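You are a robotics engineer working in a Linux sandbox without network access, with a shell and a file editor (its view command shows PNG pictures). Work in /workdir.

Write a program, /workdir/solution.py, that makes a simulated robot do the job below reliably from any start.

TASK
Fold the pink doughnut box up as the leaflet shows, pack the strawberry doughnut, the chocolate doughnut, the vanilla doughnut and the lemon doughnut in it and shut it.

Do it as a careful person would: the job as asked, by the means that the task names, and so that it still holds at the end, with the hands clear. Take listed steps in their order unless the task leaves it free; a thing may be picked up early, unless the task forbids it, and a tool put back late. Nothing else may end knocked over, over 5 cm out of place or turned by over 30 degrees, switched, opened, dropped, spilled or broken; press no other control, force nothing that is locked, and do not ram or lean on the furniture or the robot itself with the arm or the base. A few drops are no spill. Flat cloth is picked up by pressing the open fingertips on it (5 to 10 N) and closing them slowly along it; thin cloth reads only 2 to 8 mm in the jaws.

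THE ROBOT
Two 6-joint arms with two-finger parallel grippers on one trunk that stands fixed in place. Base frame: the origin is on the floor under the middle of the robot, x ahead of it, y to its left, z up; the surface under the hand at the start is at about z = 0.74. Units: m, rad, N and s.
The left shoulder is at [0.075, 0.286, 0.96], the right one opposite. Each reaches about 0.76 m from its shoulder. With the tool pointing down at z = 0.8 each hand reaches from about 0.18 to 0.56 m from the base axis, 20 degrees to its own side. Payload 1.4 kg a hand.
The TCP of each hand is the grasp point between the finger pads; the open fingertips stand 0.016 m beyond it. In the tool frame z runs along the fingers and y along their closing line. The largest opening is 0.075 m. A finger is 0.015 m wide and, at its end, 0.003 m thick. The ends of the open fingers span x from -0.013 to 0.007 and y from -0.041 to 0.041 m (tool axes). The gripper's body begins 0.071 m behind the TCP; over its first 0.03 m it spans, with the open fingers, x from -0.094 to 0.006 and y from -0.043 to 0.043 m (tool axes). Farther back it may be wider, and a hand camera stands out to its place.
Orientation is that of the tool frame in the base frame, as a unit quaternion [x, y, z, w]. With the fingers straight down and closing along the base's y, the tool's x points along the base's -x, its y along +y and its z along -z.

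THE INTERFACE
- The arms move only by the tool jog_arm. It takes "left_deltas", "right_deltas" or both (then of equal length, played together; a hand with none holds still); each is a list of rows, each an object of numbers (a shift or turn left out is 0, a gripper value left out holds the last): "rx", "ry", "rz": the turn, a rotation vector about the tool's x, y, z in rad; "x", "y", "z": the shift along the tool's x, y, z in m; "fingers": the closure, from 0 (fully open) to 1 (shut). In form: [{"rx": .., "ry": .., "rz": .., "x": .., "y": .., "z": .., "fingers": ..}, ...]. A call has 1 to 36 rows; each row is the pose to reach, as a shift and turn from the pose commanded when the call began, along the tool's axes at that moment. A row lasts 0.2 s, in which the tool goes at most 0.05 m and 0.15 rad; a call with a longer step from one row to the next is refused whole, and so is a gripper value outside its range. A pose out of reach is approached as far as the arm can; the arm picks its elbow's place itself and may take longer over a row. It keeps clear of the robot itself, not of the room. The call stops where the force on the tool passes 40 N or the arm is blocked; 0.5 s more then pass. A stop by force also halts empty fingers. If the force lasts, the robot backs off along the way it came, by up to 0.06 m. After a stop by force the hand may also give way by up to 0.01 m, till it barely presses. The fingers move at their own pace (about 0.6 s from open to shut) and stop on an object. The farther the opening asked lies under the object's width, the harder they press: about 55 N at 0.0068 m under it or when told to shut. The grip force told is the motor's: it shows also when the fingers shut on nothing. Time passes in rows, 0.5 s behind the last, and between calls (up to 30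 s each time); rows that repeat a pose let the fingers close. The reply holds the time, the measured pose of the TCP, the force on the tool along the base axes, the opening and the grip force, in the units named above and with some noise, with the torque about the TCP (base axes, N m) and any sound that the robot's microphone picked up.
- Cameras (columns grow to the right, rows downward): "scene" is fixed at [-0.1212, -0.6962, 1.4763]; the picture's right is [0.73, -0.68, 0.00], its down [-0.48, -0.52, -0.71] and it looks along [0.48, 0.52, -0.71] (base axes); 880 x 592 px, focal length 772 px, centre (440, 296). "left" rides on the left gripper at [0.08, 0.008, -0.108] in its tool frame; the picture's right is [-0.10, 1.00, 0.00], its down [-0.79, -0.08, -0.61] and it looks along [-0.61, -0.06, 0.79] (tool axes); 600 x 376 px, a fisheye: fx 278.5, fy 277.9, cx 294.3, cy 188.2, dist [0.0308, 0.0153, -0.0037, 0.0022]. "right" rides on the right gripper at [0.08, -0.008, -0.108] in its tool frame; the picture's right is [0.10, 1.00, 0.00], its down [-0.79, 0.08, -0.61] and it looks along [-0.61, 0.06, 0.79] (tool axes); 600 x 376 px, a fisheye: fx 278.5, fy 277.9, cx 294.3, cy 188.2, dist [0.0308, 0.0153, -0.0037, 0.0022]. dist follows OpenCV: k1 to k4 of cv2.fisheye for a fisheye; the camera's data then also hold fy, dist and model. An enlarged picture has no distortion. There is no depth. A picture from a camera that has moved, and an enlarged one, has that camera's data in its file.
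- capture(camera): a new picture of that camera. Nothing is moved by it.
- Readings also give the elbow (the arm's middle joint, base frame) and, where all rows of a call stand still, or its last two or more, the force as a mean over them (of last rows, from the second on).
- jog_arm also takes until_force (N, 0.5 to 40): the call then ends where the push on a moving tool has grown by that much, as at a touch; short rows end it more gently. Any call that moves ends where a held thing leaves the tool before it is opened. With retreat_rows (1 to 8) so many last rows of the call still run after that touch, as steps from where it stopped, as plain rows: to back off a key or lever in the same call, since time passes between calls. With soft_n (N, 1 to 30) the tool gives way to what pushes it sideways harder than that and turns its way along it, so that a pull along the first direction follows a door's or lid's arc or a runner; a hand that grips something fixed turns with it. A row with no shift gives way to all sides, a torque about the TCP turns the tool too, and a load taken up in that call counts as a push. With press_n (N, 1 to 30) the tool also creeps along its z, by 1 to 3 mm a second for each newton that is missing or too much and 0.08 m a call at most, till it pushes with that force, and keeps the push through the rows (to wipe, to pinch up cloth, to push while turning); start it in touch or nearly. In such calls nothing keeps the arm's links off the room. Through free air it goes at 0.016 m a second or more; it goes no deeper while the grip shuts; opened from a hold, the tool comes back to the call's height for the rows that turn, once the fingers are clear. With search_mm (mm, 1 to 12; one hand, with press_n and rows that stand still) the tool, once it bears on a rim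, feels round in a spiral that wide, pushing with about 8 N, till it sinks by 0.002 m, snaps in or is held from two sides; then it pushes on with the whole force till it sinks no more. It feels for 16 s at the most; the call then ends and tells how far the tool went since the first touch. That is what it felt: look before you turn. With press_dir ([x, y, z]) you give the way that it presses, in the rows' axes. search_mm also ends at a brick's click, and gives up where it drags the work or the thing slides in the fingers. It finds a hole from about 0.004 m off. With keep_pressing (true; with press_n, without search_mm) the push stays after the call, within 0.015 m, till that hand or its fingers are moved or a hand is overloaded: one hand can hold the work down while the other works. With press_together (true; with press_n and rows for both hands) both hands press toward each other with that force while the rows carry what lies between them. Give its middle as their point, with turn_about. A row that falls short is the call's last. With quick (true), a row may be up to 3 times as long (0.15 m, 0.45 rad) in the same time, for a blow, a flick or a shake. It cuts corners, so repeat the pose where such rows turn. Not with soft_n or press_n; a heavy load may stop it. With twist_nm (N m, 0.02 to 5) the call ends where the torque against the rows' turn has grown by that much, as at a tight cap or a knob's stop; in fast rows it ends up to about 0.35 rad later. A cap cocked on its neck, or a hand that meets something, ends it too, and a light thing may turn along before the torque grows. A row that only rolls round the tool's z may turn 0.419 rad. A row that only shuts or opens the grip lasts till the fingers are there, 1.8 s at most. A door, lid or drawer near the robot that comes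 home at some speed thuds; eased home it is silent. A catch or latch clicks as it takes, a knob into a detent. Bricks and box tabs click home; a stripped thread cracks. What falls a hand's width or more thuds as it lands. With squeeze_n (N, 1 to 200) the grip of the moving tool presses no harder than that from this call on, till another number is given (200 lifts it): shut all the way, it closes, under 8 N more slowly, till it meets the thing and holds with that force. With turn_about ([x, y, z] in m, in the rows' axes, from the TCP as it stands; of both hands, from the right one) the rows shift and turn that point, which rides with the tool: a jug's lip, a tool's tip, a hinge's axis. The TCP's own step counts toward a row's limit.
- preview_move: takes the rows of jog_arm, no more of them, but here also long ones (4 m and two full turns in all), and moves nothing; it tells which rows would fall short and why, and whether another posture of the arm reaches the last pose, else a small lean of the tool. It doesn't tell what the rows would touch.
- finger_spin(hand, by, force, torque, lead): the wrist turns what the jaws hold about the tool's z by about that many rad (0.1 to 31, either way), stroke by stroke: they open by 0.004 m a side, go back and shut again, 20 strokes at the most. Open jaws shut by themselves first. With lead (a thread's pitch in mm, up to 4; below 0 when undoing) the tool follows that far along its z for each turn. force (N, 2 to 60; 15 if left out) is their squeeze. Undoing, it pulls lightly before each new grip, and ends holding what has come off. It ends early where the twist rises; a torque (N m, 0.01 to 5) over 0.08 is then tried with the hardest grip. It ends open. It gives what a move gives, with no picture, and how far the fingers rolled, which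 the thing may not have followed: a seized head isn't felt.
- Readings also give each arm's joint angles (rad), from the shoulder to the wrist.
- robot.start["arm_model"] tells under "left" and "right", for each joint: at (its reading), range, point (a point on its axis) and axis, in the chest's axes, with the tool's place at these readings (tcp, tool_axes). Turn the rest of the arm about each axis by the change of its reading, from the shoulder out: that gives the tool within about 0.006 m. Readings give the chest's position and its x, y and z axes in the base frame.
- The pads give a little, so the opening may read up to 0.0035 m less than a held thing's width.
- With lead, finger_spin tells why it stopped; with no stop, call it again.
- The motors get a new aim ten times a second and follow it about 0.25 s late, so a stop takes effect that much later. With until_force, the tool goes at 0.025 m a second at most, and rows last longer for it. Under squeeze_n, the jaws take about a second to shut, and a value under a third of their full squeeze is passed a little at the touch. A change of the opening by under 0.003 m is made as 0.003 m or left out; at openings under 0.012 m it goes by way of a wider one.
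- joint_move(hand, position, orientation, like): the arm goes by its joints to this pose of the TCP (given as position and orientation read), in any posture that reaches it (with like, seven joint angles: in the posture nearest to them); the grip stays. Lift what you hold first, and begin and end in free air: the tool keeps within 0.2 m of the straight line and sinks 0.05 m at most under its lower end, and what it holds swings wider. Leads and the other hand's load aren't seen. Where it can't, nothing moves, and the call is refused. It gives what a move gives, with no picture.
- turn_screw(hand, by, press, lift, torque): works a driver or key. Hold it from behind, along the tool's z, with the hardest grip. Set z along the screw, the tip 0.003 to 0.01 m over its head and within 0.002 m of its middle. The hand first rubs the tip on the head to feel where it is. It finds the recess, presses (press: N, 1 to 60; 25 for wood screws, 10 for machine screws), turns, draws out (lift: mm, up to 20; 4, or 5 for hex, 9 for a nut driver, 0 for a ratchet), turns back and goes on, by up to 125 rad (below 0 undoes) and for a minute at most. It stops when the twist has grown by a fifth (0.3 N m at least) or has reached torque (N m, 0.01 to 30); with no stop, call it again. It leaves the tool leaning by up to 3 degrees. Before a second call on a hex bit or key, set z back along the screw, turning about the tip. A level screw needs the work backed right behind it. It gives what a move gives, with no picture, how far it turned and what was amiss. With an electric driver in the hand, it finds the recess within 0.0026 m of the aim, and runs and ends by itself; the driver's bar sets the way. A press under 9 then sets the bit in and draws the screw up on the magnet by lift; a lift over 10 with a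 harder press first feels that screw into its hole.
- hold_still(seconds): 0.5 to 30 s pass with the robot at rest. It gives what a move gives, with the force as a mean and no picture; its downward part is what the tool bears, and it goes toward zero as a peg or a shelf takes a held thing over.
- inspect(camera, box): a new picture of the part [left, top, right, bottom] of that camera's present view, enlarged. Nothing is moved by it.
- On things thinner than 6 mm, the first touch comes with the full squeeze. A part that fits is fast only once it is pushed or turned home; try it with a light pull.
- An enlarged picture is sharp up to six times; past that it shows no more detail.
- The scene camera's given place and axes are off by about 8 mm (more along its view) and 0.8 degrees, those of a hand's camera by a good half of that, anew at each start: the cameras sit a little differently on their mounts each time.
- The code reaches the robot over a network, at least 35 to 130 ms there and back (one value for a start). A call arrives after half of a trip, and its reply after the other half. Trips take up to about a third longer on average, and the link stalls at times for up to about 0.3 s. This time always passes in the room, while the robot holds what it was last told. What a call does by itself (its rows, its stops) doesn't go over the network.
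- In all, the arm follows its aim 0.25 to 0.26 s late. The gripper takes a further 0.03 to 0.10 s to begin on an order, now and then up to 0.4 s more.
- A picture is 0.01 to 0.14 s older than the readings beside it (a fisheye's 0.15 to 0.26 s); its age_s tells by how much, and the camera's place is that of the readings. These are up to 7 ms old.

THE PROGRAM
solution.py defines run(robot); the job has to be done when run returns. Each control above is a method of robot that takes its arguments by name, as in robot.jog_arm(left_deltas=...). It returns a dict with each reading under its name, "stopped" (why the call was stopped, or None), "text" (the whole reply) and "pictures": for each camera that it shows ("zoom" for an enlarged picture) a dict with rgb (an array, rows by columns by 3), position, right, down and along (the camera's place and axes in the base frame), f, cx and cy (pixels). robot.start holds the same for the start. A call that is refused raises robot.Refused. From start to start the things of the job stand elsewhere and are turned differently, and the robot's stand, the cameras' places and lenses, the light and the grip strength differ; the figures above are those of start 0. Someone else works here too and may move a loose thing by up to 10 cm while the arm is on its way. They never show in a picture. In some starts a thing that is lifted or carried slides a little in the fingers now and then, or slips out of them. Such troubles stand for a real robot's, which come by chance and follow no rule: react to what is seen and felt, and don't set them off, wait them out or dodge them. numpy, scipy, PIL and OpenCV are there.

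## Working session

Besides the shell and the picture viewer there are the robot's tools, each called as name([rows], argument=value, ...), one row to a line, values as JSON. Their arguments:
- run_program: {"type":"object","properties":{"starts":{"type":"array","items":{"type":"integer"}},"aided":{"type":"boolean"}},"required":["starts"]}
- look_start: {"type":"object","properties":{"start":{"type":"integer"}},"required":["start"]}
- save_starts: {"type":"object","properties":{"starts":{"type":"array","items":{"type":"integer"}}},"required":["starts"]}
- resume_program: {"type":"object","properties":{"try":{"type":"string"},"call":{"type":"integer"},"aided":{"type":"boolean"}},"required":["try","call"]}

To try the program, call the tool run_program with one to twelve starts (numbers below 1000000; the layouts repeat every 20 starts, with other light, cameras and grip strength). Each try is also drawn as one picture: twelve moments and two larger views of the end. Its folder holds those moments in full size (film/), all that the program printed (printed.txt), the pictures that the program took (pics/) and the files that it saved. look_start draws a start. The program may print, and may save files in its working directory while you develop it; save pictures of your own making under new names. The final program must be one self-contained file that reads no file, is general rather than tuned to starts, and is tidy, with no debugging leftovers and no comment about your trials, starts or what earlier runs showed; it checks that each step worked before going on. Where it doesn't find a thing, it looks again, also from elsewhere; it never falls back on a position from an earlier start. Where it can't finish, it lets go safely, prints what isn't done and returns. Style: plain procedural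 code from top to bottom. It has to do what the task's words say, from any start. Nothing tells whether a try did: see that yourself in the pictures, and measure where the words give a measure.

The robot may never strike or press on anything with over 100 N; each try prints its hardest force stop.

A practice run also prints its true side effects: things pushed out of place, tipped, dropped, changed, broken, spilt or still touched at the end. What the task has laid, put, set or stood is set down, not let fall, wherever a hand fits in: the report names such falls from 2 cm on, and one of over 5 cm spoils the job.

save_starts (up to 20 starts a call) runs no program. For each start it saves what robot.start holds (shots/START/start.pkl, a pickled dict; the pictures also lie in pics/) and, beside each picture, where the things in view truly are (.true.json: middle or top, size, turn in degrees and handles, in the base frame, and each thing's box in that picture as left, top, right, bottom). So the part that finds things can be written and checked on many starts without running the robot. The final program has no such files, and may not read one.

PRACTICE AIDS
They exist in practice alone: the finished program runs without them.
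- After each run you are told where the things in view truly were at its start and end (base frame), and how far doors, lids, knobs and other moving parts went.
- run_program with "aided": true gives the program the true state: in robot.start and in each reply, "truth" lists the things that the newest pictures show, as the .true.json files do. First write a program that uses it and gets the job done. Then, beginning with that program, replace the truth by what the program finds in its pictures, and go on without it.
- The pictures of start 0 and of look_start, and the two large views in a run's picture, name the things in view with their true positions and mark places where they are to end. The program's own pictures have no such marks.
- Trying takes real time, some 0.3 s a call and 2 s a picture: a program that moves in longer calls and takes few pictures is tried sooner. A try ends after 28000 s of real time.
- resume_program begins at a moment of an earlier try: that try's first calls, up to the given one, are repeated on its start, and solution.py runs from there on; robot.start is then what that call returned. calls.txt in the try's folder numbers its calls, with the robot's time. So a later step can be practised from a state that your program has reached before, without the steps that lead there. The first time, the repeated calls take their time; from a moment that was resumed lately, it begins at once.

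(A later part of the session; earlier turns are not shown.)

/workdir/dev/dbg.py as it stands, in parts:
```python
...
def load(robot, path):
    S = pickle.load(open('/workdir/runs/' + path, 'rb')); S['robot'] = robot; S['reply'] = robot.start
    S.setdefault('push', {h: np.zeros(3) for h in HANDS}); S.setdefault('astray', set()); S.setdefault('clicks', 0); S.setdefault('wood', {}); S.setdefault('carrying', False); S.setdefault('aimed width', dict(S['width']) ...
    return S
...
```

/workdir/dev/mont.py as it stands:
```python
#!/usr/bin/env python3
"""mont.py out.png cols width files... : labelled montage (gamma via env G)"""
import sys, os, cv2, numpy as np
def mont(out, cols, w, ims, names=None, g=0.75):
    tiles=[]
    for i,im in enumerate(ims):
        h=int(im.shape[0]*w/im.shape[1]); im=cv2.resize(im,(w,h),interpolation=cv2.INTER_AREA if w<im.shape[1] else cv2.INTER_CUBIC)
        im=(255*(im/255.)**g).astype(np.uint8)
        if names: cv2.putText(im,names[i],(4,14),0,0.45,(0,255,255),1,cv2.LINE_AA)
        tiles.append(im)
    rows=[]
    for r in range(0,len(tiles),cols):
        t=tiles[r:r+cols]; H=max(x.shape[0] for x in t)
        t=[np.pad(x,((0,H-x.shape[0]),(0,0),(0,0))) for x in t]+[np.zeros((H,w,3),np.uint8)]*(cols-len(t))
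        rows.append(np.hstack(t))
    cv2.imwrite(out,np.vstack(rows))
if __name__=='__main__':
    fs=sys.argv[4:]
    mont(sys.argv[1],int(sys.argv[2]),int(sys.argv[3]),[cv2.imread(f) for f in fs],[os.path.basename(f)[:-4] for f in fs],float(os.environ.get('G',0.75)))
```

```bash
cd /workdir && cat src/i_lid.py src/k_shut.py; for n in 27 31 33 34 35; do echo "--- exp$n"; cat dev/exp$n.py; done
```

```text
# ---------------------------------------------------------------- the back wall, the lid's wings and its flap

# The right fingertips' y and z in mm: under the flap and up with the lid, down behind it, and up with the back wall.
LID_SWEEP = np.array([(-382, 2), (-348, 2), (-347, 25), (-343, 55), (-330, 95), (-305, 140), (-265, 178), (-215, 195),
                      (-195, 145), (-180, 85), (-165, 30), (-156, 6), (-144, 4)], float)
BACK_SWEEP = np.array([(-134, 4), (-130, 12), (-128, 22), (-123, 29), (-116, 33), (-107, 35), (-99, 35), (-94, 35)], float)
LID_LEAVE = np.array([(-94, 35), (-115, 32), (-160, 30), (-220, 50), (-285, 80)], float)
# Grips on a wing: the camera's side, the hand's slant, and the angle at which the inner finger meets the lid.
WING_GRIPS = ((1, 15, 125), (1, 20, 135), (1, 30, 148), (1, 42, 156), (-1, 0, 125), (-1, 12, 146), (-1, 20, 153),
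              (-1, 28, 156))


def behind_box(S, y, z):
    """The shut right hand behind the box (in mm); far back it leans toward the near side as well, to spare its reach."""
    aside, lean = np.interp(y, (-300, -200), (0.75, 0.15)), np.interp(z, (40, 150), (47, 30))
    return box_frame(S) @ tool_pose((0, y / 1000, z / 1000), leaning(lean, (-aside, -1)), (-1, aside, 0))


def tip_box(S, T, degrees, push):
    """With the left hand at T on the front wall, tip the box's rear up."""
    B = box_frame(S)
    poses = [swing(apply(B, (0, 0.098, 0)), B[:3, 0], -np.radians(d)) @ T for d in degrees]
    return follow(S, "left", poses, pushes=[np.array(push, float)] * len(poses), rest=2)


def about_lid_crease(S, radius, directions):
    """Points (y, z) of the box at this distance from the lid's crease, in directions that rise from the back."""
    crease = apply(panel_frames(crease_angles(S))["back"], PANELS["lid"]["point"])[1:]
    return crease + radius * np.c_[-np.cos(np.radians(directions)), np.sin(np.radians(directions))]


def lid_direction(S):
    return degrees_of(S, "back") + degrees_of(S, "lid")


def raise_back(S):
    """Get the right hand under the lid and the back wall, tipping the box if that lies flat, and push the wall up."""
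    way, tilts = LID_SWEEP, np.array([0, 0, 2, 4, 6, 8]) * (degrees_of(S, "back") < 12)
    if lid_direction(S) > 25:
        under = lid_direction(S) - 12
        way = 1000 * np.r_[about_lid_crease(S, 0.225, [under]),
                           about_lid_crease(S, 0.16, np.linspace(under, max(under, 70), 4))]
        way = np.r_[way, LID_SWEEP[-4:]]
    if not travel(S, "right", behind_box(S, way[0, 0], max(way[0, 1], 35)), 0.0, height=lid_top(S) + 0.04):
        return False
    box_may_have_moved(S, 0.003)
    fit_box(S, "right", take(S, "right"), 8)
    compare(S, 'behind')  #dev
    T = true_tool(S, "left")
    tip_box(S, T, tilts, (0, 0, -12))
    angles(S, 'tipped', ('front', 'back', 'lid', 'flap'))  #dev
    glide(S, "right", behind_box(S, *way[0]), rest=0)
    follow(S, "right", [behind_box(S, *station) for station in halved(way)], rest=0)
    angles(S, 'under', ('front', 'back', 'lid', 'flap')); print(tip(S, 'right'))  #dev
    lead(S, "right", [behind_box(S, *station) for station in BACK_SWEEP[:3]], 0.0, most=6)
    tip_box(S, T, np.r_[tilts[-2:0:-1], -1], (0, -3, -22))
    angles(S, 'level', ('front', 'back', 'lid', 'flap')); print(tip(S, 'right'))  #dev
    lead(S, "right", [behind_box(S, *station) for station in BACK_SWEEP[[3, 4, 5, 6, 7, 7]]], 0.0, most=11)
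    wait(S, CREASE_TIME)
    angles(S, 'up', ('front', 'back', 'lid', 'flap')); print(tip(S, 'right'), S['push']['right']); snap(S, (0, -0.15, 0.03), 0.22)  #dev
    follow(S, "right", [behind_box(S, *station) for station in halved(LID_LEAVE)])
    angles(S, 'rest', ('front', 'back', 'lid', 'flap'))  #dev
    expect_crease(S, "back", 40, 8)
    expect_crease(S, "lid", 26, 8)
    return True


def lid_top(S):
    """How high over the table the fingertips pass clear of the lid and its flap."""
    F = panel_frames(crease_angles(S))
    return max(apply(F[name], (0, y, 0))[2] for name, y in (("lid", -0.327), ("flap", -0.366))) + 0.025


def view_lid(S, *panels):
    """Look at the raised lid from above the box."""
    for name, doubt in (("back", 8), ("lid", 8), ("flap", 4)):
        expect_crease(S, name, degrees_of(S, name), doubt)
    for x, y in ((-0.05, -0.08), (-0.08, -0.12), (-0.02, -0.05)):
        T = box_frame(S) @ tool_pose((x, y, lid_top(S)), -UP, (-1, 0, 0))
        travel(S, "right", T, 0.04, height=lid_top(S))
        box_may_have_moved(S, 0.003)
        seen = look(S, "right", "lid", *panels)
        compare(S, 'lid back ' + ' '.join(panels))  #dev
        if seen:
            return True
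    return False


def supposing(S, place=None, lean=0.0):
    """The estimate with the box at another place, or the lid leaning more; where that lies flat, the back wall gives."""
    other = {**S, "x": S["x"].copy()}
    if place is not None:
        other["x"][BOX_AT:BOX_AT + 3] = place
    lid = degrees_of(S, "lid") + lean
    other["x"][CREASE_AT + CREASES.index("lid")] = np.radians(max(lid, 0.0))
    other["x"][CREASE_AT + CREASES.index("back")] += np.radians(min(lid, 0.0))
    return other


def lid_grip(S, name, side, slant, degrees):
    """Jaws on the faces of a wing or of the flap, from above; side is as for an ear, slant leans the hand's top."""
    F, a = crease_frame(S, name, degrees), np.radians(slant)
    if name == "flap":
        return F @ tool_pose((0.013, 0.01, 0), (-np.cos(a), np.sin(a), 0), (0, -1, 0), (-0.003, 0, TIP))
    up = 1 if name == "near wing" else -1
    return F @ tool_pose((0.03, up * 0.058, 0), (-np.sin(a), -up * np.cos(a), 0), (side, 0, 0), (-0.003, 0, TIP))


def roll_poses(S, name, side, slant, lean, turns):
    """The grips along a roll, in whose first part the lid's lean changes by so much."""
    shares = np.minimum(1.5 * (turns - turns[0]) / (turns[-1] - turns[0]), 1)
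    return [lid_grip(supposing(S, lean=share * lean), name, side, slant, d) for share, d in zip(shares, turns)]


def plan_roll(S, name):
    """The way to turn a wing or the flap farthest: the box's place, the grip, the lid's lean and the angles."""
    now, (x, y, yaw), plans = degrees_of(S, name), S["x"][BOX_AT:BOX_AT + 3], []
    places = [(x, y, yaw), (0.345, y, 0.0), (0.345, y, -0.17), (0.33, y, -0.3)]
    if name != "far wing":
        places += [(0.37, y, 0.17), (0.37, y, -0.17)]
    grips, leans = WING_GRIPS, (0, 15, -15)
    if name == "flap":
        grips, leans = ((1, 15, 142), (1, 22, 128)), (-degrees_of(S, "lid") - 9,)
    for (moves, place), (side, slant, most), lean in product(enumerate(places), grips, leans):
        there = supposing(S, place)
        starts = [d for d in now + np.arange(0, 31, 6) if at_ease("right", lid_grip(there, name, side, slant, d))]
        if starts and starts[0] + 20 < most:
            turns = np.linspace(starts[0], most, 16)
            fits = [at_ease("right", T) for T in roll_poses(there, name, side, slant, lean, turns)]
            count = (fits + [False]).index(False)
            last = turns[count - 1]
            worth = last if name == "flap" or last > 148 else 0.8 * min(last, 108) + 0.2 * last
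            worth -= 0.3 * (starts[0] - now) + 4 * bool(moves) + 10 * abs(place[2]) + 2 * bool(lean)
            plans.append((worth, place, (name, side, slant, lean, turns), count))
    return max(plans, key=lambda plan: plan[0])[1:] if plans else None


def roll_lid_part(S, name):
    """Take a wing or the flap by its faces, turn it far inward, let its crease set, and let go."""
    plan = plan_roll(S, name)
    if plan is None:
        return False
    place, roll, count = plan
    side, slant, _, turns = roll[1:]
    print(name, np.round(place, 3).tolist(), roll[1:4], turns[0], turns[count - 1])  #dev
    if np.abs(place - S["x"][BOX_AT:BOX_AT + 3]).max() > 0.002:
        drag_box(S, "left", place)
        view_lid(S)
    now = degrees_of(S, name)
    width = 0.04 + 0.0004 * (turns[0] - now)

    def open_grip(depth):
        T = lid_grip(S, name, side, slant, turns[0])
        middle = tip_of(lid_grip(S, name, side, slant, (now + turns[0]) / 2))
        return shifted(T, middle - tip_of(T) + depth * T[:3, 2])

    if not travel(S, "right", open_grip(-0.055), width, height=lid_top(S)):
        return False
    box_may_have_moved(S, 0.002)
    fit_box(S, "right", take(S, "right"), 8)
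    compare(S, name + ' lid')  #dev
    poses = roll_poses(S, *roll)[:count]
    if (glide(S, "right", open_grip(-0.035), rest=0) and glide(S, "right", open_grip(0), rest=1)
            and follow(S, "right", between(open_grip(0), poses[0], 4), np.linspace(width, PINCH, 5)[1:], rest=2)
            and S["width"]["right"] > 0.0012):
        trace(S, 'gripped', name)  #dev
        rest = kept(turns[count - 1] - 4)
        if follow(S, "right", poses):
            wait(S, CREASE_TIME)
            trace(S, 'rolled', name); take(S, 'right')  #dev
            follow(S, "right", poses[min(np.searchsorted(turns, rest), count - 1):][::-1], rest=0)
        expect_crease(S, name, max(now, rest), 8)
    T = true_tool(S, "right")
    follow(S, "right", [T] * 2 + [T @ frame(p=(0, 0, -d)) for d in (0.01, 0.025, 0.045, 0.06)], (0.015, 0.036), rest=0)
    return True


def fold_lid_parts(S):
    """Fold both wings square to the lid and the flap nearly so, while the left hand holds the front wall."""
    for name, degrees in (("far wing", 85), ("near wing", 85), ("flap", 76)):
        for attempt in range(6):
            if view_lid(S, name) and degrees_of(S, name) >= degrees:
                break
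            if attempt == 5 or not roll_lid_part(S, name):
                return False
    return True


# ---------------------------------------------------------------- shutting the lid

# The angles of the back wall and of the lid while a fingertip brings the lid down till its flap meets the front wall.
LID_CLOSING = np.array([(48, 28), (65, 36), (82, 43), (91, 50), (92, 56), (92, 60)], float)
# The left fingertips' y and z in mm while they tuck the flap in.
TUCK = np.array([(95, 58), (90, 58), (85, 58), (80, 58), (77, 57), (77, 55), (77, 55)], float)


def on_lid(S, back, lid, out=0.055):
    """The shut right fingertips on the lid's outer face, so far from its crease."""
    F = panel_frames({"back": np.radians(back), "lid": np.radians(lid)})["lid"]
    point = apply(F, PANELS["lid"]["point"] + (0, -out, -CARD))
    return box_frame(S) @ tool_pose(point, leaning(np.interp(back + lid, (100, 165), (45, 22)), (-0.15, -1)), (-1, 0.15, 0))


def at_front(S, y, z):
    """The shut left hand before the front wall (in mm)."""
    return box_frame(S) @ tool_pose((0, y / 1000, z / 1000), leaning(38, (0, 1)), (-1, 0, 0))


def shut_lid(S):
    """Push the back wall up and the lid down against the left hand as a stop; that hand then tucks the flap in."""
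    N = ('back', 'lid', 'flap', 'near wing', 'far wing')  #dev
    travel(S, "left", at_front(S, 113, 75), 0.0)
    box_may_have_moved(S, 0.003)
    look(S, "left")
    compare(S, 'stop')  #dev
    hold_down(S, "left", at_front(S, 104, 0), 0.0, 15)
    view_lid(S)
    ahead = box_frame(S)[:3, 1]
    first = on_lid(S, degrees_of(S, "back") - 12, degrees_of(S, "lid") - 5)
    if not (travel(S, "right", shifted(first, -0.09 * ahead), 0.0, height=lid_top(S)) and glide(S, "right", first, rest=0)):
        return False
    lead(S, "right", [on_lid(S, *station) for station in halved(LID_CLOSING)], 0.0, most=6)
    angles(S, 'half', N); print(tip(S, 'right'), S['push']['right'])  #dev

    def press_lid(lid, *forces):
        return follow(S, "right", [on_lid(S, 92, lid)] * len(forces), pushes=[ahead - force * UP for force in forces])

    follow(S, "left", [at_front(S, *station) for station in ((104, 0), (112, 8), (122, 30), (122, 52), (115, 60))], rest=2)
    for name, degrees, doubt in (("back", 89, 1.5), ("lid", 58, 5)):
        expect_crease(S, name, degrees, doubt)
    box_may_have_moved(S, 0.004)
    look(S, "left", "lid")
    compare(S, 'lid flap back')  #dev
    glide(S, "left", at_front(S, *TUCK[0]))
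    settle(S, "left", at_front(S, *TUCK[0]))
    angles(S, 'fence', N); print(tip(S, 'right'), tip(S, 'left'))  #dev
    lead(S, "right", [on_lid(S, 92, lid) for lid in (64, 68, 72, 76, 78, 78)], 0.0, most=8)
    angles(S, 'landed', N); print(tip(S, 'right'), S['push']['right'], tip(S, 'left')); take(S, 'left')  #dev
    press_lid(78, 7, 9)
    angles(S, 'landed', N); print(tip(S, 'right'), tip(S, 'left')); take(S, 'left')  #dev
    S["push"]["left"] = -2 * ahead
    for stations in (TUCK[1:4], TUCK[4:]):
        lead(S, "left", [at_front(S, *station) for station in stations], 0.0, most=8)
        angles(S, stations[-1], N); print(tip(S, 'left'), S['push']['left'])  #dev
    take(S, 'left')  #dev
    press_lid(84, 12, 16, 20)
    angles(S, 'in', N); print(tip(S, 'right')); take(S, 'left')  #dev
    follow(S, "left", [at_front(S, *station) for station in ((88, 58), (105, 64), (130, 75))])
    press_lid(92, 20, 22, 22)
    wait(S, CREASE_TIME)
    angles(S, 'down', N); print(tip(S, 'right')); take(S, 'left'); snap(S, (0, 0, 0.05), 0.15)  #dev
    withdraw(S, "right")
    wait(S, 3)
    angles(S, 'free', N); take(S, 'left')  #dev
    return True
--- exp27
def run(robot):
    S = load(robot, '030_start2/S.pkl')
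    print(sweep_front(S))
    withdraw(S, 'right')
    travel(S, 'right', box_frame(S) @ tool_pose((0.03, -0.05, 0.08), leaning(25, (0, -1)), (0, -1, 0)), 0.0, height=0.07)
    print(draw_box(S, np.array([0.35, -0.14, 0.0])))
    ok = press_tabs(S)
    angles(S, 'end')
    if ok:
        follow(S, 'left', [true_tool(S, 'left')] * 4, 0.005)
        raise_back(S)
    keep(S)
--- exp31
def run(robot):
    S = load(robot, '045_start2/S.pkl')
    expect_crease(S, 'back', 40, 3); expect_crease(S, 'lid', 26, 4)
    for name, degrees, doubt in (("front", 90.3, 0.2), ("near side", 89, 0.5), ("far side", 89, 0.5)):
        expect_crease(S, name, degrees, doubt)
    print(fold_lid_parts(S))
    angles(S, '', ('near wing', 'far wing', 'flap', 'lid', 'back')); snap(S, (0, -0.15, 0.1), 0.2)
    keep(S)
--- exp33
def run(robot):
    S = load_at(robot, '048_start2')
    for k, v in (('near wing', 90), ('back', 19), ('lid', 21), ('flap', 81)): expect_crease(S, k, v, 4)
    drag_box(S, 'left', (0.36, S['x'][BOX_AT + 1], 0.0))
    view_lid(S)
    raise_back(S)
    view_lid(S)
    drag_box(S, 'left', (0.345, S['x'][BOX_AT + 1], -0.17))
    view_lid(S)
    withdraw(S, 'left', np.array([0.012, 0.02, 0.024, 0.024, 0.024]), 0.08)
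    angles(S, 'let go', ('front', 'top', 'inner', 'near side', 'back', 'lid'))
    snap(S, (0, -0.05, 0.08), 0.2)
    keep(S)
--- exp34
def run(robot):
    S = load(robot, '050_start2/S.pkl')
    expect_crease(S, 'near wing', 90, 1)
    shut_lid(S)
    travel(S, 'right', tool_pose((0.3, -0.4, 0.95), -UP, (-1, -0.3, 0)))
    angles(S, 'end', ('front', 'top', 'inner', 'near side', 'back', 'lid', 'flap')); snap(S, (0, 0, 0.03), 0.13)
    keep(S)
--- exp35
def run(robot):
    S = new_state(robot)
    S['scene0'] = {k: v for k, v in robot.start['pictures']['scene'].items() if k != 'rgb'}
    print(find_blank(S), find_tray(S), S['tray'][:, 1].min())
    park(S, 'right')
    calibrate_arm(S, 'left', np.array([0.37, max(S['x'][BOX_AT + 1] + 0.1, -0.12)]))
    views = []
    def view(hand, point):
        p = look_down(S, hand, point) if point is not None else take(S, hand)
        if p is None: return []
        M = see_doughnuts(S, hand, p)
        views.append((hand, p, camera_model(S, hand, p)(S['x']), [v['centre'] for k, v in truth(S).items() if k.endswith(' doughnut')], dict(S['wood'])))
        print('view', [np.round(m * 1000) for m in M]); return M
    c = S['tray'].mean(axis=0)
    M = view('left', c)
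    goal = c + (0.0, 0.135) if c[1] < 0.17 else c + (0.0, -0.125)
    for m, place in ((M[0], apply(inverse(box_frame(S)), np.r_[goal, TABLE])[:2]), (M[1], np.array([-0.04, 0.17]))):
        plan = plan_carry(S, ('left',), m, apply(box_frame(S), np.r_[place, 0])[:2], [o for o in M if o is not m])
        if plan: carry_doughnut(S, plan[0], m, place, *plan[1:]); view('left', None)
    for d in ((0, 0), (0.06, 0.05), (-0.04, -0.08)): view('left', goal + d)
    p = take(S, 'scene'); see_doughnuts(S, 'scene', p)
    views.append(('scene', p, camera_model(S, 'scene', p)(S['x']), views[-1][3], dict(S['wood'])))
    pickle.dump(views, open('views.pkl', 'wb'))
    keep(S)
```

```bash
cd /workdir && python3 dev/mont.py m.png 3 500 runs/056_start17/pics/069_scene.png runs/056_start17/pics/071_left.png runs/056_start17/pics/075_scene.png runs/056_start17/pics/077_left.png runs/056_start17/pics/084_scene.png runs/056_start17/pics/085_zoom.png; python3 - <<'E'
import pickle
L=pickle.load(open('/workdir/runs/056_start17/log.pkl','rb'))
for e in L[:12]:
    r=e['reply']; print(r['time'], r['left_position'], r['left_grip_width'], r['left_gripper_force'], r['stopped'], r.get('heard'))
E
head -30 runs/056_start17/calls.txt | tail -5; sed -n 50,66p runs/056_start17/calls.txt
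```

```text
80.0 [0.4497, 0.1462, 0.8163] 0.0745 0.1 None None
81.5 [0.4496, 0.1463, 0.8161] 0.0745 0.2 None None
83.4 [0.4491, 0.1466, 0.8225] 0.0745 0.1 None None
86.4 [0.4983, 0.1641, 0.8179] 0.0745 0.0 None None
88.0 [0.495, 0.1655, 0.7917] 0.0697 0.0 None None
88.9 [0.4951, 0.1668, 0.79] 0.0697 0.0 None None
90.5 [0.4971, 0.166, 0.7658] 0.0697 0.1 None None
94.6 [0.4961, 0.1662, 0.7632] 0.0439 5.2 None None
97.7 [0.4502, 0.0023, 0.8279] 0.0439 5.8 None None
98.7 [0.4527, 0.0043, 0.8281] 0.0439 5.9 None None
101.1 [0.4542, 0.0041, 0.7643] 0.0439 6.1 None None
102.8 [0.4543, 0.0042, 0.7639] 0.061 0.1 None None
26 45.0 s jog_arm
27 47.0 s jog_arm
28 47.1 s capture
29 47.2 s capture
30 47.4 s capture
50 74.1 s capture
51 74.3 s capture
52 76.5 s jog_arm
53 76.6 s capture
54 76.8 s capture
55 76.8 s capture
56 80.0 s jog_arm
57 80.0 s capture
58 81.5 s jog_arm
59 83.4 s jog_arm
60 83.4 s capture
61 86.4 s jog_arm
62 86.5 s capture
63 88.0 s jog_arm
64 88.9 s jog_arm
65 90.5 s jog_arm
66 94.6 s jog_arm
```

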